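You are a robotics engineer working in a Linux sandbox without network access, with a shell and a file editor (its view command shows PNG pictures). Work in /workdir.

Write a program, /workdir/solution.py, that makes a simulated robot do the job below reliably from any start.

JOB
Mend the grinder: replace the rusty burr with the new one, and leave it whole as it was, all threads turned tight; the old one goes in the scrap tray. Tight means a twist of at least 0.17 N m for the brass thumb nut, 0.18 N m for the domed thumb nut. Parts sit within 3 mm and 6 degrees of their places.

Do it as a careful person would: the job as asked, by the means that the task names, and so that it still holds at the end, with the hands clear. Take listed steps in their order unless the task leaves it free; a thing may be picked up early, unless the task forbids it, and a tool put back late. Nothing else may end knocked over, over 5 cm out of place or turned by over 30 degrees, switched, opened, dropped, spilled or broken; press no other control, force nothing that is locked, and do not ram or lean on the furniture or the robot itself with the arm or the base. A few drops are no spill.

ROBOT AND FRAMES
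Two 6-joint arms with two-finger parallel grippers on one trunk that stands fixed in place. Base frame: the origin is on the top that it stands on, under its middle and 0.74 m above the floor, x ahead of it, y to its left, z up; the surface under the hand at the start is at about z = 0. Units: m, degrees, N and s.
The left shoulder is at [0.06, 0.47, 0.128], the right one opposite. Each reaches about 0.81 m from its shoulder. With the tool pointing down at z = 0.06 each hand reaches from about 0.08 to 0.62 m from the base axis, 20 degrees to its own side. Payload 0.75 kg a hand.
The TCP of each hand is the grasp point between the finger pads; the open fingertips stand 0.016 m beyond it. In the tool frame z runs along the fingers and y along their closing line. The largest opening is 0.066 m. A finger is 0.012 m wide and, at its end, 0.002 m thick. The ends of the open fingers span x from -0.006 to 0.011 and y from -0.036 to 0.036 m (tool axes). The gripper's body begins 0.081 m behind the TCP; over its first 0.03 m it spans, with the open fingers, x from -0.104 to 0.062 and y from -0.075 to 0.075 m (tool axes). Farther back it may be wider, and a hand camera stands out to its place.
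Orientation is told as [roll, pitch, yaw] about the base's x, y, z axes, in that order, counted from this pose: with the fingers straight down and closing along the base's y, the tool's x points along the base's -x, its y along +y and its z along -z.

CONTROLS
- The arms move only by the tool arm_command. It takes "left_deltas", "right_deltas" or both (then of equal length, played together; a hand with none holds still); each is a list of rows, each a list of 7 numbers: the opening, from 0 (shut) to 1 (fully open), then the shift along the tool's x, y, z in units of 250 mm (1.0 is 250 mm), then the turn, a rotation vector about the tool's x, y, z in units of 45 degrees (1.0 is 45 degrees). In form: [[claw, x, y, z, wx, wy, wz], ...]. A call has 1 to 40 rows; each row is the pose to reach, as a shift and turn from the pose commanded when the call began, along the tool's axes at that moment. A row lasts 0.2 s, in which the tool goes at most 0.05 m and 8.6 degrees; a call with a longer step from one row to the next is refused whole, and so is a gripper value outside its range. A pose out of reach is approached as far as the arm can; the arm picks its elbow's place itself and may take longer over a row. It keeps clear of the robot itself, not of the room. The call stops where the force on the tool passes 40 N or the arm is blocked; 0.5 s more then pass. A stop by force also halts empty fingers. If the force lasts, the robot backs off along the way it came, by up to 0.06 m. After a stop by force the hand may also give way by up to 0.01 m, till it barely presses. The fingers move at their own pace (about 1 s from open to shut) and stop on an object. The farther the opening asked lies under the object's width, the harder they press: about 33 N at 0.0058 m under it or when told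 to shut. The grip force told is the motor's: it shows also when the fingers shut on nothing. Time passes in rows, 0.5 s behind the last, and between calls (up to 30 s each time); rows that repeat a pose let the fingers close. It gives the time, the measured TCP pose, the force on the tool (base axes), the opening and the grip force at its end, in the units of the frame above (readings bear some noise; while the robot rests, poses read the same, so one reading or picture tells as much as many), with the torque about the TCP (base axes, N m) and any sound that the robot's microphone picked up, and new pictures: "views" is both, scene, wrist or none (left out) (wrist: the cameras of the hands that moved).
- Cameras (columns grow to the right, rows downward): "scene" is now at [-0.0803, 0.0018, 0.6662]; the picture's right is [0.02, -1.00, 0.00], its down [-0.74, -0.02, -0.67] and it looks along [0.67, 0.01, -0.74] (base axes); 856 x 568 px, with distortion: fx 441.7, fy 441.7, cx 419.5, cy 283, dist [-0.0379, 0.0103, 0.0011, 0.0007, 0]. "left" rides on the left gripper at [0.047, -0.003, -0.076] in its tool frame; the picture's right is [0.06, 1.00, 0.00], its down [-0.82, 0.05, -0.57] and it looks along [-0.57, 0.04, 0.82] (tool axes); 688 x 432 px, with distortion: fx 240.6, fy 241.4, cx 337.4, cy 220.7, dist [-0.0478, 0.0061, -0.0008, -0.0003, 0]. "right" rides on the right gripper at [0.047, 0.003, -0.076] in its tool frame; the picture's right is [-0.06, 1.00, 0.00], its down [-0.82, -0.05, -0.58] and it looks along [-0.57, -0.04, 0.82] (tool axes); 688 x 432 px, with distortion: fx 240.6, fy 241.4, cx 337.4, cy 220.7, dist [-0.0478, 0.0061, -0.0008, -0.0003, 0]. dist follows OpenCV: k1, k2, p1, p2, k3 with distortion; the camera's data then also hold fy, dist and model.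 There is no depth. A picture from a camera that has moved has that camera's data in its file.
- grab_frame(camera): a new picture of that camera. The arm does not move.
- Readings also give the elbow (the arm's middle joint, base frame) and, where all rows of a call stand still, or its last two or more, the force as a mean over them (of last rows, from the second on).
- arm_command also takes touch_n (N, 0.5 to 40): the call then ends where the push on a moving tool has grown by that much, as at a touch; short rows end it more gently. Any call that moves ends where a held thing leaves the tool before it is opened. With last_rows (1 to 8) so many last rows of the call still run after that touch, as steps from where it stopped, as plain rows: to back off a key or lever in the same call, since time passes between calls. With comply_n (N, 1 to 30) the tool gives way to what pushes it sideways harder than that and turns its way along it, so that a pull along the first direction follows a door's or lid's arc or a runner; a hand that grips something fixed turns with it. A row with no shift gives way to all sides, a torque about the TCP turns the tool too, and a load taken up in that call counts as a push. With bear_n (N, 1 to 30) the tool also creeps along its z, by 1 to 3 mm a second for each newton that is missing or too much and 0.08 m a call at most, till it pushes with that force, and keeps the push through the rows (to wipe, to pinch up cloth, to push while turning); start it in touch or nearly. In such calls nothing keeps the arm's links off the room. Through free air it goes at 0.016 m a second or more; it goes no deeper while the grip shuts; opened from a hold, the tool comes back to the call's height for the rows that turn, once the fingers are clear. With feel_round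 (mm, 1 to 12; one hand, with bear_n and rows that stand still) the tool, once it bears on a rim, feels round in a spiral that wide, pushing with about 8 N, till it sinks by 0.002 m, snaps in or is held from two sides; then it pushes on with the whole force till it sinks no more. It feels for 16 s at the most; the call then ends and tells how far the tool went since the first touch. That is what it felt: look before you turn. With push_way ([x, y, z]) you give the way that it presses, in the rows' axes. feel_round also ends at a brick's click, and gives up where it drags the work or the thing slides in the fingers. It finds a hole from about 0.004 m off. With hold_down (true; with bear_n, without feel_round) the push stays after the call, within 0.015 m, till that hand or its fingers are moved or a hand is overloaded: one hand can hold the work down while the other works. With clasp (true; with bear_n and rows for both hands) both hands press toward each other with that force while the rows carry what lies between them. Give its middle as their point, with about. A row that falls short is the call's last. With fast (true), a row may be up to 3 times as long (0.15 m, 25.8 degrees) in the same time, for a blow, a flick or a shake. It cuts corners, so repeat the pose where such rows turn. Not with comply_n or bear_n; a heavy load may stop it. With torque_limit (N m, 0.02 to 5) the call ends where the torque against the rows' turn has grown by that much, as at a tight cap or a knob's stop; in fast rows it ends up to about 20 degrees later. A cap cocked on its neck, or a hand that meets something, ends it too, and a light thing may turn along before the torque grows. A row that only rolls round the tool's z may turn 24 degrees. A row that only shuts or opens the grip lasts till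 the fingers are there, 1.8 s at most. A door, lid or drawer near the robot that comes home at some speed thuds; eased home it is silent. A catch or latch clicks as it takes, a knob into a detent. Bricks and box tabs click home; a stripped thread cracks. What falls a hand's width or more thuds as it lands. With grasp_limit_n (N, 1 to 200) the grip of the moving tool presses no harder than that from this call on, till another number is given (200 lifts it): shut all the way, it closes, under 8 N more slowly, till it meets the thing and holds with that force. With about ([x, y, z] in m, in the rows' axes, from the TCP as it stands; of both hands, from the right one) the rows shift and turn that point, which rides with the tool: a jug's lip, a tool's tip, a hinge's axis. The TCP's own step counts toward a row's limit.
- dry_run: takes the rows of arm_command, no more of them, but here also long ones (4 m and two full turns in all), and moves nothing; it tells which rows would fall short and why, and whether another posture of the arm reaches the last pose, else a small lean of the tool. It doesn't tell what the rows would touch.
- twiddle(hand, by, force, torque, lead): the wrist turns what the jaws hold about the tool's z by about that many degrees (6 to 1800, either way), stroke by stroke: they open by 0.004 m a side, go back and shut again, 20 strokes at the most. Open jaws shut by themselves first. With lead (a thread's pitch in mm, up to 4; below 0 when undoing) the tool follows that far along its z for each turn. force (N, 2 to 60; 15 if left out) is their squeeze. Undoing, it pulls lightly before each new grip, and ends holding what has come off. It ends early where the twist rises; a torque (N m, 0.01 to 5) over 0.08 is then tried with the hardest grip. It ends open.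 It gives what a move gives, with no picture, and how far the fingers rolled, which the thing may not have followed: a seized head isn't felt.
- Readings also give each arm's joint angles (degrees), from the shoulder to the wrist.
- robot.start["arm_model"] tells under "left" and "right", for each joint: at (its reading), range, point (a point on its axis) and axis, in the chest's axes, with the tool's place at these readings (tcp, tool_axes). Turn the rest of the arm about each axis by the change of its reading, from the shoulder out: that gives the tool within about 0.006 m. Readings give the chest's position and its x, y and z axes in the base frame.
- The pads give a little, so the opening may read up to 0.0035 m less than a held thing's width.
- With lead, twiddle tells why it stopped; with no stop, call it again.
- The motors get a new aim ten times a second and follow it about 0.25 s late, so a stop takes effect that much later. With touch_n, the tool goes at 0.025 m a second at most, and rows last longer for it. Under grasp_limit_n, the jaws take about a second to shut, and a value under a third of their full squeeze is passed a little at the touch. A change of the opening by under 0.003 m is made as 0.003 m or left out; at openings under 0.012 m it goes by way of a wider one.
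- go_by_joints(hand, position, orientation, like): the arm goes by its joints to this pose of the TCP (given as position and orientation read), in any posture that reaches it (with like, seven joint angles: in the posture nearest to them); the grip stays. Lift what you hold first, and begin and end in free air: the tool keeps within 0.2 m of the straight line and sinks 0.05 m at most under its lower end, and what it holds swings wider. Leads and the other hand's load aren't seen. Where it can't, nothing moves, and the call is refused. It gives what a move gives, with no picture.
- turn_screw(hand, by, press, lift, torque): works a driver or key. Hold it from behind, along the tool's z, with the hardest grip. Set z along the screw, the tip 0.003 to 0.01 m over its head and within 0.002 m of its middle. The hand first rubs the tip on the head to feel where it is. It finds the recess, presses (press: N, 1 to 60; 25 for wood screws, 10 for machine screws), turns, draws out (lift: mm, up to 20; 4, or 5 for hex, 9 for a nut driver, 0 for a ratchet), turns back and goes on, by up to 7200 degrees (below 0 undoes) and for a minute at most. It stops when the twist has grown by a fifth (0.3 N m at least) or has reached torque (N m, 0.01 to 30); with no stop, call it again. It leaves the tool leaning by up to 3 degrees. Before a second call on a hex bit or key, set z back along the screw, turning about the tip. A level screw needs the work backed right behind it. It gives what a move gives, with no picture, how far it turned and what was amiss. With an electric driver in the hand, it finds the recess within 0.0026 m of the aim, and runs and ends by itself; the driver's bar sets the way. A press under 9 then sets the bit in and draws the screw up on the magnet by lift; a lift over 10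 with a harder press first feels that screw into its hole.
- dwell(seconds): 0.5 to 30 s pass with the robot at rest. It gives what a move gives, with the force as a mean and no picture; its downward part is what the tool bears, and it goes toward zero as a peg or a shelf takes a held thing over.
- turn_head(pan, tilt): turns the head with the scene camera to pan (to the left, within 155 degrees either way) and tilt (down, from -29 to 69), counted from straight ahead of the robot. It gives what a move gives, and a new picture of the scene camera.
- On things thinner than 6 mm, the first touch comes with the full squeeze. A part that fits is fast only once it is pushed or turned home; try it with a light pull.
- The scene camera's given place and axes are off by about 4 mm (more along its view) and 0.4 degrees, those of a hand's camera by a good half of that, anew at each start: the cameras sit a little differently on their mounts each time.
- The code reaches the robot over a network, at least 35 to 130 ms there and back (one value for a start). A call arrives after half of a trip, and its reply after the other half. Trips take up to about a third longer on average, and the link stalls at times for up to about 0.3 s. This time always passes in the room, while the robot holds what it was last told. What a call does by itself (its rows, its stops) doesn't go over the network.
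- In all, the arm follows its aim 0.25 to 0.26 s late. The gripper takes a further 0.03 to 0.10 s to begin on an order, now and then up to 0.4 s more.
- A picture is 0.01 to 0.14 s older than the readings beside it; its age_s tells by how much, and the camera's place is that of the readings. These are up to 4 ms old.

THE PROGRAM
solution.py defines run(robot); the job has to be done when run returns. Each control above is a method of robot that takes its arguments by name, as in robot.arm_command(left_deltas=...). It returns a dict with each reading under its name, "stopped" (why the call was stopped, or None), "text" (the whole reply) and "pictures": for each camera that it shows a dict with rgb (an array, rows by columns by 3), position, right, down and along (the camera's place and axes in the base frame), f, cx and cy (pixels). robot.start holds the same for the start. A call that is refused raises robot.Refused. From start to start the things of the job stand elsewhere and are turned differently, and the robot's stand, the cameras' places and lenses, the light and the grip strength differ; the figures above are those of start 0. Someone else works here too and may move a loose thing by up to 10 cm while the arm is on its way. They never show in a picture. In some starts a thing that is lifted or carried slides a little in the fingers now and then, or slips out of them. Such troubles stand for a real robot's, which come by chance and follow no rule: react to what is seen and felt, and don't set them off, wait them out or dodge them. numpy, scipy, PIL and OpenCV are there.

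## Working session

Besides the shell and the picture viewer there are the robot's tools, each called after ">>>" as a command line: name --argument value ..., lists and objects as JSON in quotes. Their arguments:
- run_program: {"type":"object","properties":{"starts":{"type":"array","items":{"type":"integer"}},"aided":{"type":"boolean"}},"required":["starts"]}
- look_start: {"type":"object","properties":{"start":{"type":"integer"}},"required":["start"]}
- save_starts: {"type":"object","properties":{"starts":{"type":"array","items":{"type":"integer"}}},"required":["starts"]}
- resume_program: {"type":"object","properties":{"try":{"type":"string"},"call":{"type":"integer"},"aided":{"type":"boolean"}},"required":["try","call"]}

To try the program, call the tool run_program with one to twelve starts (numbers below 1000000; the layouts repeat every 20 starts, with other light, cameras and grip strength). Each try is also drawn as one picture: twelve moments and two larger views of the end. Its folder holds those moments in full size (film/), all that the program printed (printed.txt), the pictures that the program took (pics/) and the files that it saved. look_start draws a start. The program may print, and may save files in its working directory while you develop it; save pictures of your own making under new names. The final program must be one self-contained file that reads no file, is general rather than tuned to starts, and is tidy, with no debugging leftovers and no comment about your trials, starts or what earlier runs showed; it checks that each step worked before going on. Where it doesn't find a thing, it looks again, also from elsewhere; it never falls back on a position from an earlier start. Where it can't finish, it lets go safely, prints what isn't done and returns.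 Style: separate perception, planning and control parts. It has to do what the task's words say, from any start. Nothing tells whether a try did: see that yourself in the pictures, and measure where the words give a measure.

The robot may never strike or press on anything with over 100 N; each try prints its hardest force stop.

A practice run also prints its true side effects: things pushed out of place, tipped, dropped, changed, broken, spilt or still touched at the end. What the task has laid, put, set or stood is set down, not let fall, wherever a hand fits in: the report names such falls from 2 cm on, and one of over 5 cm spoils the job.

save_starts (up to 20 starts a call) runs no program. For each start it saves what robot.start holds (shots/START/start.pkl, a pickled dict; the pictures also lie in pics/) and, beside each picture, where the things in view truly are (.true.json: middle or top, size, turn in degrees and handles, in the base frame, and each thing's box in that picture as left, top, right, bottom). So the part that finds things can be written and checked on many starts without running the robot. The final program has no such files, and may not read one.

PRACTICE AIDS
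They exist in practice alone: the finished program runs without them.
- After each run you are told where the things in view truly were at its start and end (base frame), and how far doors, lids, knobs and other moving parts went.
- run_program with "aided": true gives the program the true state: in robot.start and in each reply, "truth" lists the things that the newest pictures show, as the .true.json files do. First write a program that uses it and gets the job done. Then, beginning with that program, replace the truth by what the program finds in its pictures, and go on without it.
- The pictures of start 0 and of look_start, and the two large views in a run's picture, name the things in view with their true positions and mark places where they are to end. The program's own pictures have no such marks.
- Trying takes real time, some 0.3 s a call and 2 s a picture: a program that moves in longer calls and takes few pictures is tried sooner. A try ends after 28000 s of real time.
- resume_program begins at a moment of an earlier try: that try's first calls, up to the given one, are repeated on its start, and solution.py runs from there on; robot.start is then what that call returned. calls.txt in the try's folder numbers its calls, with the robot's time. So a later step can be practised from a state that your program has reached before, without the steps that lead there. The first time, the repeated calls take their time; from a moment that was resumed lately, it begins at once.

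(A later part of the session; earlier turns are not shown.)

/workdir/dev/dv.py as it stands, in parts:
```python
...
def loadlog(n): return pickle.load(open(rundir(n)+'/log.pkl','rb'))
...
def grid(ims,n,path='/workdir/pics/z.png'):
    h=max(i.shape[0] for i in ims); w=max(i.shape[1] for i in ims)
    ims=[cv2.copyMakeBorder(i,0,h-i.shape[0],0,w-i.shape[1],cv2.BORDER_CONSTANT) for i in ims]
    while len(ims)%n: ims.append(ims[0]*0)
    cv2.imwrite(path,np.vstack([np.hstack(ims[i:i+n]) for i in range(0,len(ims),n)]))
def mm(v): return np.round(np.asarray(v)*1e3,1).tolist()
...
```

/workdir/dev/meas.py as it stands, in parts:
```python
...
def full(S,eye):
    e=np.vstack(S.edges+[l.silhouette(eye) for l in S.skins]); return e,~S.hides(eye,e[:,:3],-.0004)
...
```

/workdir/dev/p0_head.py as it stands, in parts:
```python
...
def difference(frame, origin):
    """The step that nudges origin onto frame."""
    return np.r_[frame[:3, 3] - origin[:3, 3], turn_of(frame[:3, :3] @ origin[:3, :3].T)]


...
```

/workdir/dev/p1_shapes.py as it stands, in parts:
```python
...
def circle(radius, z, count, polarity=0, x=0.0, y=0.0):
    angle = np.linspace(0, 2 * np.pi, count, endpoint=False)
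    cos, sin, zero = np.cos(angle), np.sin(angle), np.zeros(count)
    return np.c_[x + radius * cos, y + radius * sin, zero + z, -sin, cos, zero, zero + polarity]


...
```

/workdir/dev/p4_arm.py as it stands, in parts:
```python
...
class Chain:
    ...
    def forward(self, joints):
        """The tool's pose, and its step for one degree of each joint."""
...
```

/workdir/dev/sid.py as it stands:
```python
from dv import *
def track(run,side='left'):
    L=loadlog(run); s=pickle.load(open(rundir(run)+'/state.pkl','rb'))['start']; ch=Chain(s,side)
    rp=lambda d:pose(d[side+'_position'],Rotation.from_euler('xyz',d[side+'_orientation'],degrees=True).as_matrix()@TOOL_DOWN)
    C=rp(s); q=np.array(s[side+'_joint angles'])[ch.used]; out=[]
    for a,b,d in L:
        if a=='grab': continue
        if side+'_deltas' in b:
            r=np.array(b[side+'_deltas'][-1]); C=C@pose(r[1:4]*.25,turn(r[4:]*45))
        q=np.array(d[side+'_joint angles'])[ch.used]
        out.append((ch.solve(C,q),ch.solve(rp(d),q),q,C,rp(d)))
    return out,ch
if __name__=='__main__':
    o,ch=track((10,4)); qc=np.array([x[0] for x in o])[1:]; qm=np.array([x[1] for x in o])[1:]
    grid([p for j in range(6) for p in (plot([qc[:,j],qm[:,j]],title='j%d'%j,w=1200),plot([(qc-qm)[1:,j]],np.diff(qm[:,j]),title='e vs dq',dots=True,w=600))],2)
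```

>>> run_program --starts '[4,25,27]'

```text
start 4: the program ran to its end; ended at 200 s after 226 calls; force stops 0; side effects: none; picture: runs/011_start4/film.png
truly, at the start (base frame, m): grounds drawer middle [0.271, 0.06, 0.045], turned -90.0 degrees; burr middle [0.352, 0.191, 0.03], turned -55.0 degrees; iron hopper middle [0.295, 0.06, 0.124], turned -90.0 degrees; crank middle [0.295, 0.017, 0.169], turned -90.0 degrees; brass thumb nut middle [0.238, 0.117, 0.109], turned -90.0 degrees; brass thumb nut middle [0.352, 0.003, 0.109], turned -90.0 degrees; domed thumb nut middle [0.295, 0.06, 0.173], turned -90.0 degrees; rusty burr middle [0.295, 0.06, 0.115], turned -90.0 degrees; scrap top [0.28, -0.365, 0.004], turned -90.0 degrees; coffee grinder middle [0.295, 0.06, 0.092], turned -90.0 degrees; grinder parts board middle [0.355, 0.06, 0.006], turned -90.0 degrees; scrap tray middle [0.28, -0.365, 0.011], turned -90.0 degrees; grinder leaflet middle [0.644, 0.061, 0.133], turned -92.0 degrees
truly, at the end (base frame, m): grounds drawer middle [0.271, 0.06, 0.045], turned -90.0 degrees; burr middle [0.352, 0.191, 0.03], turned -55.0 degrees; iron hopper middle [0.295, 0.06, 0.124], turned -90.0 degrees; crank middle [0.295, 0.017, 0.169], turned -90.0 degrees; brass thumb nut middle [0.238, 0.117, 0.109], turned -90.0 degrees; brass thumb nut middle [0.352, 0.003, 0.109], turned -90.0 degrees; domed thumb nut middle [0.295, 0.06, 0.173], turned -90.0 degrees; rusty burr middle [0.295, 0.06, 0.115], turned -90.0 degrees; scrap top [0.28, -0.365, 0.004], turned -90.0 degrees; coffee grinder middle [0.295, 0.06, 0.092], turned -90.0 degrees; grinder parts board middle [0.355, 0.06, 0.006], turned -90.0 degrees; grinder leaflet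 middle [0.644, 0.061, 0.133], turned -92.0 degrees
left arrive [-0.3, -0.9, -0.8]
 settle False 8
 down lat [0.4, 0.4, 0.6, 0.4, 0.2, 0.4, 0.5, 0.8, 0.3, 0.5] z [-2.5, 0.5, -0.3, 0.0, 2.6, -1.8, -2.4, 0.1, 1.5, 0.3]
 up30 [-0.8, 0.3, 2.7]
 down30 [0.5, -0.7, -1.5]
 random first [0.7, 0.3, 1.1, 0.8, 1.1, 0.9] calls [5, 9, 9, 3, 9, 6]
left arrive [1.5, 0.4, -2.3]
 settle True 5
 down lat [1.1, 0.4, 0.1, 0.8, 0.4, 0.5, 0.8, 0.6, 0.2, 0.6] z [1.3, 0.4, -0.9, 0.6, -0.4, -0.7, 0.5, 0.1, -0.2, -0.1]
 up30 [-0.1, 0.0, 0.3]
 down30 [-0.3, -0.9, -0.1]
 random first [0.8, 0.2, 0.1, 1.6, 1.1, 1.3] calls [4, 1, 2, 5, 9, 9]
right arrive [-0.3, 1.0, -0.5]
 settle True 1
 down lat [1.1, 0.8, 0.6, 0.7, 0.3, 1.5, 0.9, 0.8, 0.8, 1.0] z [-0.4, -0.1, -0.2, -1.0, -1.2, -1.4, 1.8, 1.5, 0.6, 0.9]
 up30 [0.2, -0.3, -4.2]
 down30 [0.2, -0.2, 4.5]
 random first [0.6, 0.6, 0.7, 0.2, 0.5, 0.6] calls [9, 9, 2, 1, 7, 9]
right arrive [0.8, 1.7, -7.7]
 settle False 8
 down lat [1.6, 0.7, 0.6, 0.4, 0.8, 0.4, 0.4, 0.5, 1.3, 1.0] z [-4.0, -2.6, 0.2, -0.8, 0.6, -0.1, 2.6, -2.8, -0.1, 3.6]
 up30 [0.6, -0.9, 4.2]
 down30 [0.2, 1.6, -5.8]
 random first [0.4, 1.0, 1.0, 0.4, 1.8, 1.3] calls [3, 9, 6, 9, 9, 2]

start 25: the program ran to its end; ended at 200 s after 219 calls; force stops 0; side effects: none; picture: runs/011_start25/film.png
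truly, at the start (base frame, m): grounds drawer middle [0.271, 0.06, 0.045], turned -90.0 degrees; burr middle [0.261, 0.228, 0.03], turned -107.0 degrees; iron hopper middle [0.295, 0.06, 0.124], turned -90.0 degrees; crank middle [0.295, 0.017, 0.169], turned -90.0 degrees; brass thumb nut middle [0.238, 0.117, 0.109], turned -90.0 degrees; brass thumb nut middle [0.352, 0.003, 0.109], turned -90.0 degrees; domed thumb nut middle [0.295, 0.06, 0.173], turned -90.0 degrees; rusty burr middle [0.295, 0.06, 0.115], turned -90.0 degrees; scrap top [0.28, -0.365, 0.004], turned -90.0 degrees; coffee grinder middle [0.295, 0.06, 0.092], turned -90.0 degrees; grinder parts board middle [0.355, 0.06, 0.006], turned -90.0 degrees; scrap tray middle [0.28, -0.365, 0.011], turned -90.0 degrees
truly, at the end (base frame, m): grounds drawer middle [0.271, 0.06, 0.045], turned -90.0 degrees; burr middle [0.261, 0.228, 0.03], turned -107.0 degrees; iron hopper middle [0.295, 0.06, 0.124], turned -90.0 degrees; crank middle [0.295, 0.017, 0.169], turned -90.0 degrees; brass thumb nut middle [0.238, 0.117, 0.109], turned -90.0 degrees; brass thumb nut middle [0.352, 0.003, 0.109], turned -90.0 degrees; domed thumb nut middle [0.295, 0.06, 0.173], turned -90.0 degrees; rusty burr middle [0.295, 0.06, 0.115], turned -90.0 degrees; scrap top [0.28, -0.365, 0.004], turned -90.0 degrees; coffee grinder middle [0.295, 0.06, 0.092], turned -90.0 degrees; grinder parts board middle [0.355, 0.06, 0.006], turned -90.0 degrees; grinder leaflet middle [0.676, 0.1, 0.133], turned -90.0 degrees
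left arrive [0.8, -0.4, -2.5]
 settle True 1
 down lat [0.8, 0.4, 0.7, 0.6, 0.1, 0.4, 0.5, 0.2, 1.2, 0.9] z [-0.1, 2.6, 0.7, -1.2, -0.2, -1.1, -0.2, -0.6, 2.1, 0.7]
 up30 [0.1, -0.6, -0.7]
 down30 [0.1, -0.4, -1.2]
 random first [1.6, 0.9, 1.1, 0.9, 0.4, 1.1] calls [9, 7, 9, 2, 1, 9]
left arrive [-0.9, -0.2, -0.4]
 settle True 3
 down lat [0.1, 0.1, 0.0, 0.1, 0.2, 0.2, 0.7, 0.1, 0.1, 0.4] z [-1.1, 0.6, 0.1, -0.8, 0.1, 0.4, -0.4, 0.1, 0.5, 0.1]
 up30 [-0.3, -0.2, 1.1]
 down30 [0.5, -0.2, -1.6]
 random first [1.3, 1.3, 0.1, 0.8, 0.6, 0.5] calls [8, 2, 1, 9, 6, 9]
right arrive [0.9, 1.0, -0.9]
 settle True 5
 down lat [0.8, 0.5, 0.7, 0.8, 0.5, 0.6, 0.2, 0.8, 0.5, 0.7] z [2.1, 1.6, 0.1, -0.2, -1.8, -2.0, 1.0, 1.8, 0.6, 0.4]
 up30 [-0.3, -0.8, -5.0]
 down30 [0.4, 1.0, 5.0]
 random first [0.3, 0.7, 1.0, 0.1, 0.5, 1.4] calls [9, 7, 2, 9, 5, 8]
right arrive [-0.2, 2.8, -6.3]
 settle True 5
 down lat [1.2, 1.2, 1.6, 0.9, 0.9, 0.7, 0.7, 0.5, 0.4, 0.5] z [-4.6, -3.3, 1.6, 1.7, -2.2, 0.4, -0.3, -0.5, 0.0, 1.1]
 up30 [-1.4, -1.6, 6.4]
 down30 [0.9, 1.8, -6.3]
 random first [0.9, 0.9, 0.6, 0.3, 0.5, 0.6] calls [6, 9, 9, 1, 7, 3]

start 27: the program ran to its end; ended at 189 s after 215 calls; force stops 0; side effects: none; picture: runs/011_start27/film.png
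truly, at the start (base frame, m): grounds drawer middle [0.271, 0.06, 0.045], turned -90.0 degrees; burr middle [0.297, 0.22, 0.03], turned 137.0 degrees; iron hopper middle [0.295, 0.06, 0.124], turned -90.0 degrees; crank middle [0.295, 0.017, 0.169], turned -90.0 degrees; brass thumb nut middle [0.238, 0.117, 0.109], turned -90.0 degrees; brass thumb nut middle [0.352, 0.003, 0.109], turned -90.0 degrees; domed thumb nut middle [0.295, 0.06, 0.173], turned -90.0 degrees; rusty burr middle [0.295, 0.06, 0.115], turned -90.0 degrees; scrap top [0.28, -0.365, 0.004], turned -90.0 degrees; coffee grinder middle [0.295, 0.06, 0.092], turned -90.0 degrees; grinder parts board middle [0.355, 0.06, 0.006], turned -90.0 degrees; scrap tray middle [0.28, -0.365, 0.011], turned -90.0 degrees; grinder leaflet middle [0.657, 0.135, 0.133], turned -89.0 degrees
truly, at the end (base frame, m): grounds drawer middle [0.271, 0.06, 0.045], turned -90.0 degrees; burr middle [0.297, 0.22, 0.03], turned 137.0 degrees; iron hopper middle [0.295, 0.06, 0.124], turned -90.0 degrees; crank middle [0.295, 0.017, 0.169], turned -90.0 degrees; brass thumb nut middle [0.238, 0.117, 0.109], turned -90.0 degrees; brass thumb nut middle [0.352, 0.003, 0.109], turned -90.0 degrees; domed thumb nut middle [0.295, 0.06, 0.173], turned -90.0 degrees; rusty burr middle [0.295, 0.06, 0.115], turned -90.0 degrees; scrap top [0.28, -0.365, 0.004], turned -90.0 degrees; coffee grinder middle [0.295, 0.06, 0.092], turned -90.0 degrees; grinder parts board middle [0.355, 0.06, 0.006], turned -90.0 degrees; grinder leaflet middle [0.657, 0.135, 0.133], turned -89.0 degrees
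left arrive [0.2, -0.4, 0.4]
 settle True 2
 down lat [0.5, 0.5, 0.1, 0.6, 0.4, 0.7, 0.6, 0.5, 0.1, 0.4] z [1.2, -1.3, 1.9, 1.0, 0.1, -2.0, -0.1, -0.2, 0.7, 0.1]
 up30 [-0.4, 0.4, 3.4]
 down30 [0.2, -0.5, -3.5]
 random first [1.4, 0.7, 0.5, 0.6, 1.5, 1.2] calls [8, 7, 8, 3, 3, 5]
left arrive [0.6, 0.8, 0.3]
 settle True 1
 down lat [0.4, 0.5, 0.5, 0.1, 1.5, 0.6, 0.4, 0.3, 0.9, 0.4] z [-0.5, -0.8, 0.3, 0.8, 0.2, 0.2, -0.4, 0.2, -0.2, -0.3]
 up30 [-0.2, 0.0, 1.6]
 down30 [0.3, 0.5, -1.0]
 random first [0.8, 1.0, 0.3, 0.9, 0.8, 0.8] calls [2, 9, 1, 9, 2, 2]
right arrive [-0.8, 1.9, 1.1]
 settle False 8
 down lat [0.1, 0.6, 0.6, 0.4, 0.6, 0.3, 0.1, 0.1, 0.3, 0.3] z [1.0, 0.1, 1.3, 1.0, 0.4, 0.4, -1.0, 0.7, -0.2, 0.5]
 up30 [-1.0, -0.4, -5.8]
 down30 [-0.5, 0.7, 5.7]
 random first [0.6, 0.7, 0.7, 0.9, 1.8, 0.4] calls [4, 3, 6, 7, 6, 3]
right arrive [1.5, 1.3, -2.4]
 settle True 5
 down lat [0.7, 0.8, 1.4, 0.2, 1.4, 0.8, 0.8, 0.4, 0.3, 0.9] z [1.4, -4.2, -4.7, -0.4, -0.5, 0.7, 0.4, 3.2, -4.2, 0.0]
 up30 [-2.1, -2.2, 7.8]
 down30 [1.2, 1.3, -5.5]
 random first [2.2, 0.5, 2.4, 1.2, 1.6, 0.5] calls [9, 9, 9, 9, 8, 9]
```

```bash
cd /workdir/dev; cat > sid4.py <<'E'
from sid import *
ims=[]
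for run,side in (((11,27),'right'),((11,4),'left')):
    o,ch=track(run,side); L=[l for l in loadlog(run) if l[0]!='grab']; idx=[i for i,l in enumerate(L) if side+'_deltas' in l[1]]
    qc=np.array([o[i][0] for i in idx]); qm=np.array([o[i][1] for i in idx]); e=qc-qm; dq=np.r_[np.zeros((1,6)),np.diff(qm,axis=0)]
    for j in (1,2,4):
        up=np.where(dq[:,j]>.08,e[:,j],np.nan); dn=np.where(dq[:,j]<-.08,e[:,j],np.nan); st=np.where(abs(dq[:,j])<=.08,e[:,j],np.nan)
        im=np.full((230,900,3),255,np.uint8); lo,hi=np.percentile(e[:,j],[1,99]); lo-=.1; hi+=.1
        for y,col in ((up,(0,0,220)),(dn,(220,0,0)),(st,(150,150,150))):
            for i,v in enumerate(y):
                if np.isfinite(v): cv2.circle(im,(int(45+i*850/len(y)),int(220-(v-lo)/(hi-lo)*210)),3,col,-1)
        cv2.putText(im,'%s j%d %.2f..%.2f'%(side,j,lo,hi),(0,14),0,.45,0); ims.append(im)
grid([ims[i] for i in (0,3,1,4,2,5)],2)
E
python sid4.py
```

```text
(no output)
```

View /workdir/pics/z.png

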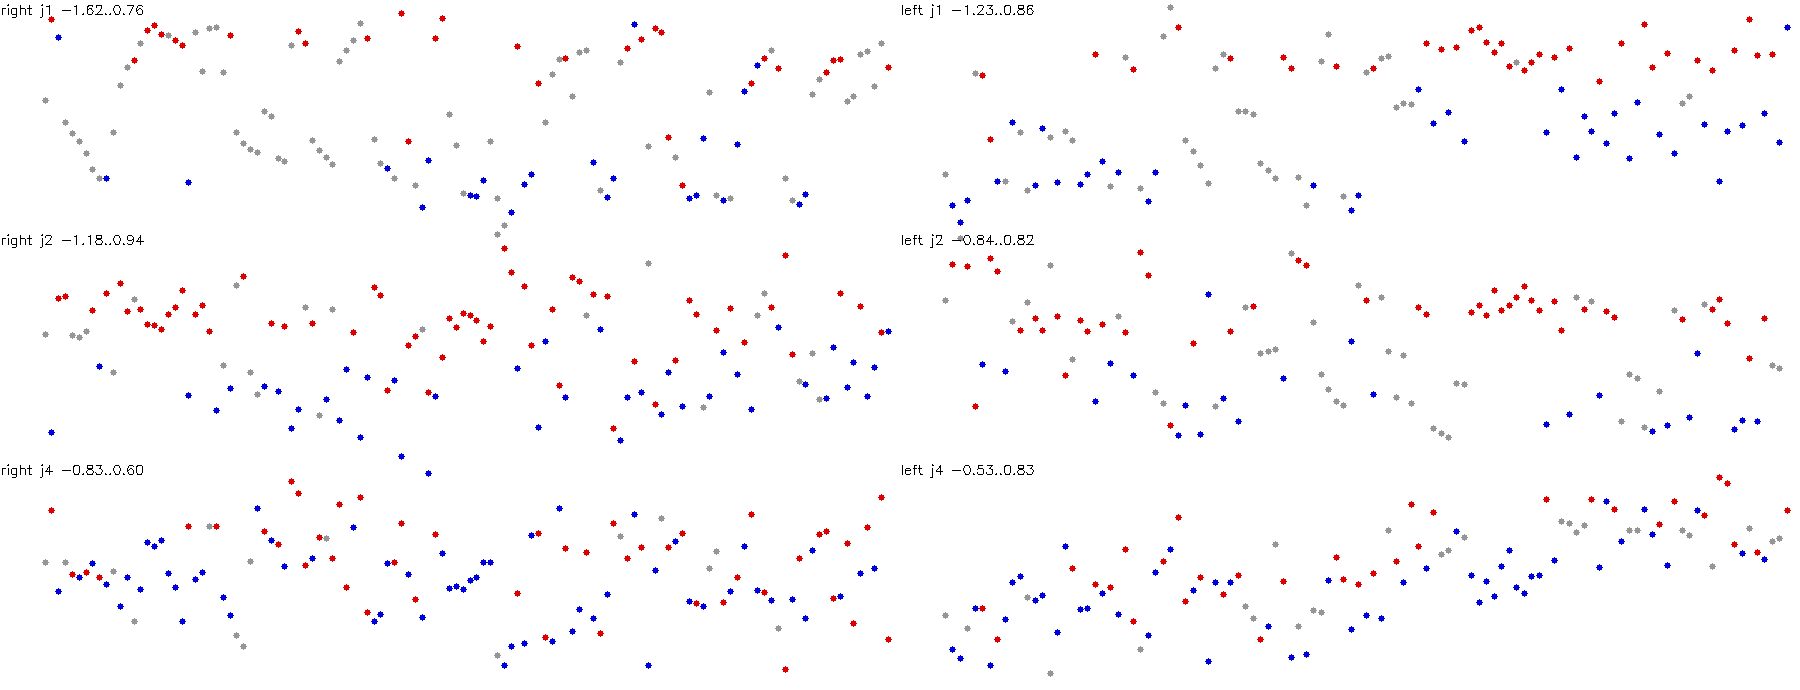

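```bash
cd /workdir/dev; cat > sid5.py <<'E'
from sid import *
for run,side in (((11,27),'right'),((11,4),'left'),((11,25),'left')):
    o,ch=track(run,side); L=[l for l in loadlog(run) if l[0]!='grab']; idx=[i for i,l in enumerate(L) if side+'_deltas' in l[1]]
    qc=np.array([o[i][0] for i in idx]); qm=np.array([o[i][1] for i in idx]); e=qc-qm; dq=np.r_[np.zeros((1,6)),np.diff(qm,axis=0)]; dc=np.r_[np.zeros((1,6)),np.diff(qc,axis=0)]
    W=np.array([np.r_[L[i][2][side+'_wrist_force'],L[i][2][side+'_ft_torque']] for i in idx])
    tau=np.array([(ch.forward(q)[1]*np.array([180/np.pi]*3+[1]*3)[:,None]).T@w for q,w in zip(qm,W)])
    print(run,side)
    for j in range(6):
        mv=(abs(dq[:,j])>.1)&(abs(dq[:,j])<3); s=np.sign(dq[mv,j]); A=np.c_[s,s*0+1]
        c=np.linalg.lstsq(A,e[mv,j],rcond=None)[0]; r=e[mv,j]-A@c; c2=np.linalg.lstsq(A,tau[mv,j],rcond=None)[0]; r2=tau[mv,j]-A@c2; k=np.polyfit(e[:,j],tau[:,j],1)
        print(' ',j,'n',mv.sum(),'e: w %.2f b %.2f sc %.2f'%(*c,r.std()),'tau: w %.2f b %.2f sc %.2f'%(*c2,r2.std()),'corr %.2f'%np.corrcoef(r,r2)[0,1],'k %.2f res %.2f Nm'%(k[0],(tau[:,j]-np.polyval(k,e[:,j])).std()),'corr(r,dc) %.2f'%np.corrcoef(r,dc[mv,j])[0,1])
    if run[1]==27:
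        for i in range(2,24): print(i,'q',qm[i,[1,2,4]].round(2),'dc',dc[i,[1,2,4]].round(2),'dq',dq[i,[1,2,4]].round(2),'e',e[i,[1,2,4]].round(2),'tau',tau[i,[1,2,4]].round(2))
E
python sid5.py
```

```text
(11, 27) right
  0 n 17 e: w 0.15 b -0.07 sc 0.10 tau: w -0.20 b 0.07 sc 0.33 corr -0.02 k -0.31 res 0.33 Nm corr(r,dc) 0.11
  1 n 49 e: w 0.65 b -0.43 sc 0.46 tau: w -0.11 b 0.31 sc 0.96 corr -0.16 k -0.18 res 0.84 Nm corr(r,dc) 0.15
  2 n 89 e: w 0.35 b -0.20 sc 0.32 tau: w -1.35 b -0.04 sc 0.86 corr -0.27 k -2.21 res 1.05 Nm corr(r,dc) 0.20
  3 n 66 e: w 0.03 b 0.29 sc 0.20 tau: w -0.01 b -0.01 sc 0.11 corr -0.15 k -0.11 res 0.11 Nm corr(r,dc) 0.33
  4 n 97 e: w 0.07 b -0.08 sc 0.28 tau: w 0.62 b -0.25 sc 0.88 corr 0.14 k 0.94 res 1.07 Nm corr(r,dc) 0.35
  5 n 63 e: w 0.05 b -0.11 sc 0.20 tau: w -0.00 b 0.00 sc 0.02 corr 0.02 k -0.01 res 0.02 Nm corr(r,dc) 0.31
2 q [20.37 78.79 80.66] dc [ -2.39  28.93 -26.89] dq [ -2.18  27.57 -26.34] e [ 0.45  0.35 -0.22] tau [-0.55 -0.68 -0.2 ]
3 q [20.34 79.23 80.61] dc [-1.    0.46  0.15] dq [-0.03  0.44 -0.05] e [-0.52  0.37 -0.03] tau [-0.27 -1.17 -0.87]
4 q [20.34 79.23 80.7 ] dc [-0.12 -0.39  0.  ] dq [ 0.   -0.    0.08] e [-0.64 -0.02 -0.11] tau [ 0.06 -0.87 -0.66]
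5 q [20.29 79.26 80.5 ] dc [-0.12 -0.   -0.22] dq [-0.04  0.03 -0.2 ] e [-0.72 -0.05 -0.13] tau [ 0.26 -1.14 -1.  ]
6 q [20.36 79.19 80.78] dc [-0.08  0.    0.31] dq [ 0.06 -0.06  0.28] e [-0.87  0.01 -0.1 ] tau [ 0.59  0.03 -0.35]
7 q [20.39 79.38 80.49] dc [-0.15  0.4  -0.22] dq [ 0.03  0.19 -0.29] e [-1.04  0.23 -0.03] tau [-0.13 -1.97 -1.38]
8 q [20.32 79.01 80.9 ] dc [-0.18 -0.94  0.32] dq [-0.07 -0.37  0.41] e [-1.15 -0.34 -0.13] tau [ 0.97  0.59 -0.12]
9 q [20.21 79.31 80.64] dc [-0.1   1.04 -0.31] dq [-0.11  0.3  -0.26] e [-1.14  0.4  -0.18] tau [-0.16 -1.95 -1.35]
10 q [20.19 79.24 80.72] dc [ 0.5  -0.86  0.17] dq [-0.02 -0.07  0.07] e [-0.62 -0.39 -0.09] tau [1.2  1.2  0.22]
11 q [20.25 79.57 80.21] dc [ 0.6   1.23 -0.75] dq [ 0.06  0.33 -0.51] e [-0.09  0.5  -0.33] tau [-1.32 -1.34 -0.29]
12 q [20.23 80.37 79.34] dc [ 0.17  0.52 -0.67] dq [-0.03  0.8  -0.87] e [ 0.11  0.22 -0.13] tau [-0.56 -0.88 -0.28]
13 q [20.44 80.39 79.32] dc [ 0.3   0.13 -0.32] dq [ 0.21  0.02 -0.02] e [ 0.2   0.34 -0.43] tau [-0.34  0.31  0.46]
14 q [20.47 80.99 78.28] dc [ 0.21  0.51 -0.82] dq [ 0.03  0.6  -1.04] e [ 0.38  0.25 -0.21] tau [-0.72 -0.96 -0.31]
15 q [20.62 81.46 77.66] dc [ 0.3   0.31 -0.3 ] dq [ 0.15  0.47 -0.62] e [0.53 0.09 0.11] tau [-0.6  -0.43 -0.07]
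16 q [20.84 81.7  77.49] dc [ 0.28  0.23 -0.2 ] dq [ 0.22  0.24 -0.17] e [0.59 0.07 0.08] tau [-0.76 -0.68 -0.07]
17 q [21.13 82.11 76.91] dc [ 0.18  0.38 -0.55] dq [ 0.29  0.41 -0.59] e [0.49 0.04 0.12] tau [-0.46 -0.38  0.04]
18 q [21.18 82.29 76.66] dc [ 0.04  0.33 -0.47] dq [ 0.05  0.18 -0.24] e [ 0.47  0.19 -0.11] tau [-1.2  -1.17 -0.24]
19 q [21.38 82.74 76.03] dc [ 0.14  0.52 -0.73] dq [ 0.2   0.45 -0.64] e [ 0.42  0.26 -0.2 ] tau [-0.96 -0.88 -0.12]
20 q [21.51 82.99 75.65] dc [ 0.08  0.43 -0.6 ] dq [ 0.13  0.25 -0.38] e [ 0.36  0.44 -0.43] tau [-1.08 -0.87 -0.05]
21 q [20.74 79.56 80.37] dc [-2.33 -4.5   5.37] dq [-0.77 -3.42  4.72] e [-1.19 -0.63  0.21] tau [ 1.57  0.91 -0.17]
22 q [20.77 83.13 75.34] dc [ 1.73  4.39 -5.38] dq [ 0.03  3.57 -5.03] e [ 0.51  0.19 -0.14] tau [-0.75 -0.56  0.02]
23 q [20.73 84.05 75.07] dc [-0.47  1.01 -0.23] dq [-0.03  0.92 -0.27] e [ 0.07  0.28 -0.1 ] tau [-0.74 -1.02 -0.47]
(11, 4) left
  0 n 51 e: w 0.13 b -0.02 sc 0.19 tau: w -0.02 b 0.00 sc 0.14 corr 0.10 k -0.09 res 0.18 Nm corr(r,dc) 0.27
  1 n 64 e: w 0.49 b -0.09 sc 0.29 tau: w 0.01 b 0.04 sc 0.37 corr 0.11 k -0.08 res 0.43 Nm corr(r,dc) -0.03
  2 n 58 e: w 0.34 b -0.06 sc 0.24 tau: w -1.03 b -0.10 sc 0.77 corr -0.38 k -2.14 res 0.71 Nm corr(r,dc) 0.22
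  3 n 41 e: w 0.02 b -0.00 sc 0.12 tau: w -0.00 b 0.03 sc 0.10 corr -0.15 k -0.06 res 0.10 Nm corr(r,dc) 0.31
  4 n 76 e: w 0.10 b 0.16 sc 0.27 tau: w 0.21 b -0.15 sc 0.68 corr 0.08 k 0.63 res 0.68 Nm corr(r,dc) 0.23
  5 n 61 e: w 0.03 b 0.10 sc 0.26 tau: w -0.00 b -0.00 sc 0.02 corr 0.14 k 0.01 res 0.02 Nm corr(r,dc) 0.35
(11, 25) left
  0 n 43 e: w 0.11 b -0.03 sc 0.15 tau: w -0.05 b -0.00 sc 0.15 corr -0.28 k -0.19 res 0.19 Nm corr(r,dc) 0.24
  1 n 66 e: w 0.43 b 0.05 sc 0.29 tau: w -0.02 b -0.01 sc 0.39 corr 0.02 k -0.11 res 0.41 Nm corr(r,dc) 0.11
  2 n 69 e: w 0.34 b -0.12 sc 0.22 tau: w -0.95 b -0.04 sc 0.57 corr -0.46 k -1.96 res 0.60 Nm corr(r,dc) 0.26
  3 n 33 e: w -0.02 b 0.04 sc 0.16 tau: w -0.02 b -0.01 sc 0.10 corr -0.08 k -0.02 res 0.10 Nm corr(r,dc) 0.37
  4 n 74 e: w 0.16 b 0.11 sc 0.25 tau: w 0.23 b -0.17 sc 0.58 corr 0.22 k 0.64 res 0.57 Nm corr(r,dc) 0.22
  5 n 54 e: w -0.01 b -0.13 sc 0.22 tau: w 0.00 b 0.01 sc 0.02 corr -0.21 k -0.02 res 0.02 Nm corr(r,dc) 0.40
```

```bash
cd /workdir/dev; cat > sid6.py <<'E'
from sid import *
o,ch=track((10,25)); L=loadlog((10,25))
for k in list(range(len(o)-15,len(o))): print(k,L[k][0],mm(difference(o[k][3],o[k][4])[:3]),difference(o[k][3],o[k][4])[3:].round(2),o[k][2],L[k][2]['left_position'],L[k][2]['left_orientation'])
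for k in range(36,66): print(k,len(L[k][1]['left_deltas']),'dc',(o[k][0]-o[k-1][0]).round(2),'e',(o[k][0]-o[k][1]).round(2),'e(joints)',(o[k][0]-o[k][2]).round(1))
E
python sid6.py
```

```text
108 arm_command [-1.5, 1.6, 3.1] [-0.62 -0.31 -0.16] [60.3 13.5 73.5  1.9 95.1 15.3] [0.262, 0.1014, 0.2222] [-1.3, 2.5, -45.2]
109 arm_command [-0.9, 0.1, 5.8] [-0.77 -0.31  0.04] [60.4 13.6 69.   1.9 99.5 15.3] [0.2612, 0.1031, 0.2445] [-1.2, 2.6, -45.4]
110 dwell [-0.9, 0.1, 5.7] [-0.77 -0.31  0.04] [60.4 13.6 69.   1.9 99.6 15.3] [0.2612, 0.1031, 0.2446] [-1.2, 2.6, -45.4]
111 dwell [-0.9, 0.1, 5.7] [-0.77 -0.31  0.04] [60.4 13.6 69.   1.9 99.6 15.3] [0.2612, 0.1031, 0.2446] [-1.2, 2.6, -45.4]
112 dwell [-0.9, 0.1, 5.7] [-0.77 -0.31  0.04] [60.4 13.6 69.   1.9 99.6 15.3] [0.2612, 0.1031, 0.2446] [-1.2, 2.6, -45.4]
113 dwell [-0.9, 0.1, 5.7] [-0.77 -0.31  0.04] [60.4 13.6 69.   1.9 99.6 15.3] [0.2612, 0.1031, 0.2446] [-1.2, 2.6, -45.4]
114 dwell [-0.9, 0.1, 5.7] [-0.77 -0.31  0.04] [60.4 13.6 69.   1.9 99.6 15.3] [0.2612, 0.1031, 0.2446] [-1.2, 2.6, -45.4]
115 arm_command [-0.9, 0.1, 5.7] [-0.77 -0.31  0.04] [60.4 13.6 69.   1.9 99.6 15.3] [0.2612, 0.1031, 0.2446] [-1.2, 2.6, -45.4]
116 arm_command [-0.9, 0.1, 5.7] [-0.77 -0.31  0.04] [60.4 13.6 69.   1.9 99.6 15.3] [0.2612, 0.1031, 0.2446] [-1.2, 2.6, -45.4]
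117 arm_command [-0.9, 0.1, 5.7] [-0.77 -0.31  0.04] [60.4 13.6 69.   1.9 99.6 15.3] [0.2612, 0.1031, 0.2446] [-1.2, 2.6, -45.4]
118 arm_command [-0.9, 0.1, 5.7] [-0.77 -0.31  0.04] [60.4 13.6 69.   1.9 99.6 15.3] [0.2612, 0.1031, 0.2446] [-1.2, 2.6, -45.4]
119 arm_command [-0.9, 0.1, 5.7] [-0.77 -0.31  0.04] [60.4 13.6 69.   1.9 99.6 15.3] [0.2612, 0.1031, 0.2446] [-1.2, 2.6, -45.4]
120 arm_command [-0.9, 0.1, 5.7] [-0.77 -0.31  0.04] [60.4 13.6 69.   1.9 99.6 15.3] [0.2612, 0.1031, 0.2446] [-1.2, 2.6, -45.4]
121 arm_command [-0.9, 0.1, 5.7] [-0.77 -0.31  0.04] [60.4 13.6 69.   1.9 99.6 15.3] [0.2612, 0.1031, 0.2446] [-1.2, 2.6, -45.4]
122 arm_command [-0.9, 0.1, 5.7] [-0.77 -0.31  0.04] [60.4 13.6 69.   1.9 99.6 15.3] [0.2612, 0.1031, 0.2446] [-1.2, 2.6, -45.4]
36 3 dc [-0.1  -0.    0.62  0.01 -0.68 -0.05] e [ 0.04  0.2   0.54  0.06 -0.4  -0.43] e(joints) [ 0.   0.1  0.6  0.1 -0.5 -0.4]
37 1 dc [-0.28  1.32  1.35 -2.65 -2.34 -0.04] e [-0.11  0.31  0.55 -0.45 -0.45  0.08] e(joints) [-0.2  0.4  0.6 -0.5 -0.5 -0. ]
38 3 dc [ 0.18  0.04  2.28 -0.7  -0.44  2.13] e [ 0.11  0.16  0.65 -0.   -0.23  0.28] e(joints) [ 0.1  0.2  0.6  0.  -0.2  0.2]
39 3 dc [ 0.1  -0.38 -0.29  0.56  0.   -0.41] e [ 0.14 -0.19  0.34  0.18 -0.43 -0.05] e(joints) [ 0.1 -0.2  0.3  0.2 -0.4 -0.1]
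40 3 dc [-0.04 -0.68 -0.08  0.52 -0.03 -0.42] e [ 0.11 -0.86  0.22  0.08 -0.43 -0.14] e(joints) [ 0.1 -0.9  0.3  0.1 -0.5 -0.2]
41 3 dc [ 0.13 -0.25 -0.16  0.49 -0.12 -0.04] e [ 0.15 -1.1   0.01  0.12 -0.27 -0.14] e(joints) [ 0.1 -1.1 -0.   0.1 -0.3 -0.2]
42 3 dc [ 0.12 -0.3  -0.24  0.27  0.01 -0.12] e [ 0.1  -1.08 -0.28  0.29 -0.18 -0.24] e(joints) [ 0.  -1.1 -0.2  0.3 -0.3 -0.3]
43 1 dc [-1.17 -0.01 -0.57  0.56  0.8  -1.82] e [-0.15 -1.11 -0.26  0.09  0.11 -0.23] e(joints) [-0.1 -1.1 -0.2  0.   0.1 -0.3]
44 3 dc [ 0.59 -0.36 -0.31  0.48  0.04  0.49] e [ 0.06 -1.09 -0.07 -0.02 -0.15  0.09] e(joints) [ 0.  -1.1 -0.1  0.  -0.1 -0. ]
45 3 dc [-1.48 -0.26 -0.39  0.93  0.12 -1.55] e [-0.24 -1.09  0.01  0.25 -0.18 -0.39] e(joints) [-0.2 -1.1 -0.1  0.2 -0.1 -0.4]
46 1 dc [ 1.1   0.54 -0.49 -0.01  0.33  0.73] e [ 0.22 -0.56 -0.47  0.01  0.1   0.17] e(joints) [ 0.2 -0.5 -0.6  0.   0.2  0.2]
47 1 dc [ 0.37 -0.24 -0.04  1.   -2.44  0.07] e [ 0.13 -0.74 -0.18  0.13 -0.47  0.06] e(joints) [ 0.1 -0.8 -0.2  0.1 -0.4  0. ]
48 1 dc [-0.17 -0.09  0.12 -0.03  0.13  0.3 ] e [-0.03 -0.8  -0.05 -0.09 -0.33  0.05] e(joints) [-0.  -0.8 -0.  -0.  -0.3  0. ]
49 1 dc [ 0.44 -0.96 -1.34  1.55  0.02 -0.51] e [ 0.12 -0.57 -1.03  0.3   0.18 -0.26] e(joints) [ 0.1 -0.6 -0.9  0.3  0.  -0.3]
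50 1 dc [-0.07  0.39  0.27 -0.36 -0.05  0.38] e [ 0.03 -0.28 -0.23 -0.09  0.01  0.18] e(joints) [ 0.  -0.3 -0.2 -0.1 -0.   0.1]
51 1 dc [ 0.1   0.26  0.11 -0.74  0.31  0.58] e [ 0.13  0.02 -0.2  -0.18  0.34  0.14] e(joints) [ 0.1 -0.1 -0.1 -0.2  0.3  0.1]
52 3 dc [-1.24  0.65 -0.55 -0.78 -0.12  0.64] e [-0.05  0.37 -0.44 -0.1   0.11  0.06] e(joints) [-0.1  0.4 -0.4 -0.   0.  -0.1]
53 1 dc [ 0.27 -0.09  0.05 -0.27 -0.18 -0.01] e [ 0.18  0.35 -0.44 -0.12  0.04 -0.05] e(joints) [ 0.2  0.3 -0.3 -0.1 -0.  -0.1]
54 3 dc [-0.93  1.51  0.23 -0.19  0.75 -0.43] e [-0.09  0.37  0.03 -0.1   0.23 -0.12] e(joints) [-0.2  0.3  0.1 -0.   0.1 -0.1]
55 1 dc [ 0.66  0.07 -0.75  0.77 -0.47 -1.03] e [ 0.14  0.3  -0.27  0.3  -0.26 -0.24] e(joints) [ 0.1  0.2 -0.1  0.3 -0.4 -0.3]
56 3 dc [ 2.32 -1.07 -0.01  1.44 -1.08  0.31] e [ 0.07 -0.71 -0.34  0.2  -0.44  0.01] e(joints) [ 0.  -0.8 -0.2  0.2 -0.5 -0. ]
57 1 dc [-0.17  0.68  0.2  -0.97  0.51  0.88] e [-0.16 -0.11  0.04 -0.15 -0.15  0.2 ] e(joints) [-0.1 -0.1 -0.  -0.2 -0.1  0.2]
58 3 dc [ 1.8   0.01 -0.16 -0.39  0.19  0.18] e [ 0.07 -0.04  0.02 -0.03 -0.28 -0.13] e(joints) [ 0.1  0.   0.  -0.1 -0.2 -0.2]
59 1 dc [-0.23 -1.92  1.35 -0.75 -0.99  0.64] e [-0.15 -1.12  0.54 -0.04 -0.31 -0.17] e(joints) [-0.2 -1.1  0.6 -0.  -0.3 -0.1]
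60 3 dc [-0.34 -0.1   0.27  0.37  0.46 -0.29] e [-0.18 -0.9   0.29  0.06  0.2  -0.17] e(joints) [-0.2 -0.9  0.3  0.1  0.1 -0.2]
61 1 dc [-0.29 -1.59  0.39 -0.56  1.62  0.86] e [-0.21 -0.75  0.15 -0.11  0.41  0.29] e(joints) [-0.2 -0.8  0.1 -0.1  0.5  0.2]
62 3 dc [-0.33 -0.07  0.43 -0.02  0.19 -0.3 ] e [-0.33 -0.84  0.6   0.07 -0.18 -0.09] e(joints) [-0.3 -0.9  0.7  0.1 -0.1 -0.2]
63 3 dc [ 1.75 -0.86  0.59 -0.71 -0.01 -1.38] e [ 0.03 -0.85  0.33 -0.02 -0.06 -0.47] e(joints) [ 0.  -0.8  0.3 -0.  -0.1 -0.5]
64 3 dc [-0.91  0.2   0.32 -0.18 -0.09 -0.23] e [-0.27 -0.48  0.29 -0.06 -0.11 -0.28] e(joints) [-0.3 -0.5  0.4 -0.  -0.2 -0.3]
65 3 dc [-1.61 -0.07 -0.18 -0.23  0.08 -0.24] e [-0.24 -0.65  0.22 -0.   -0.11 -0.25] e(joints) [-0.2 -0.7  0.2 -0.  -0.2 -0.2]
```

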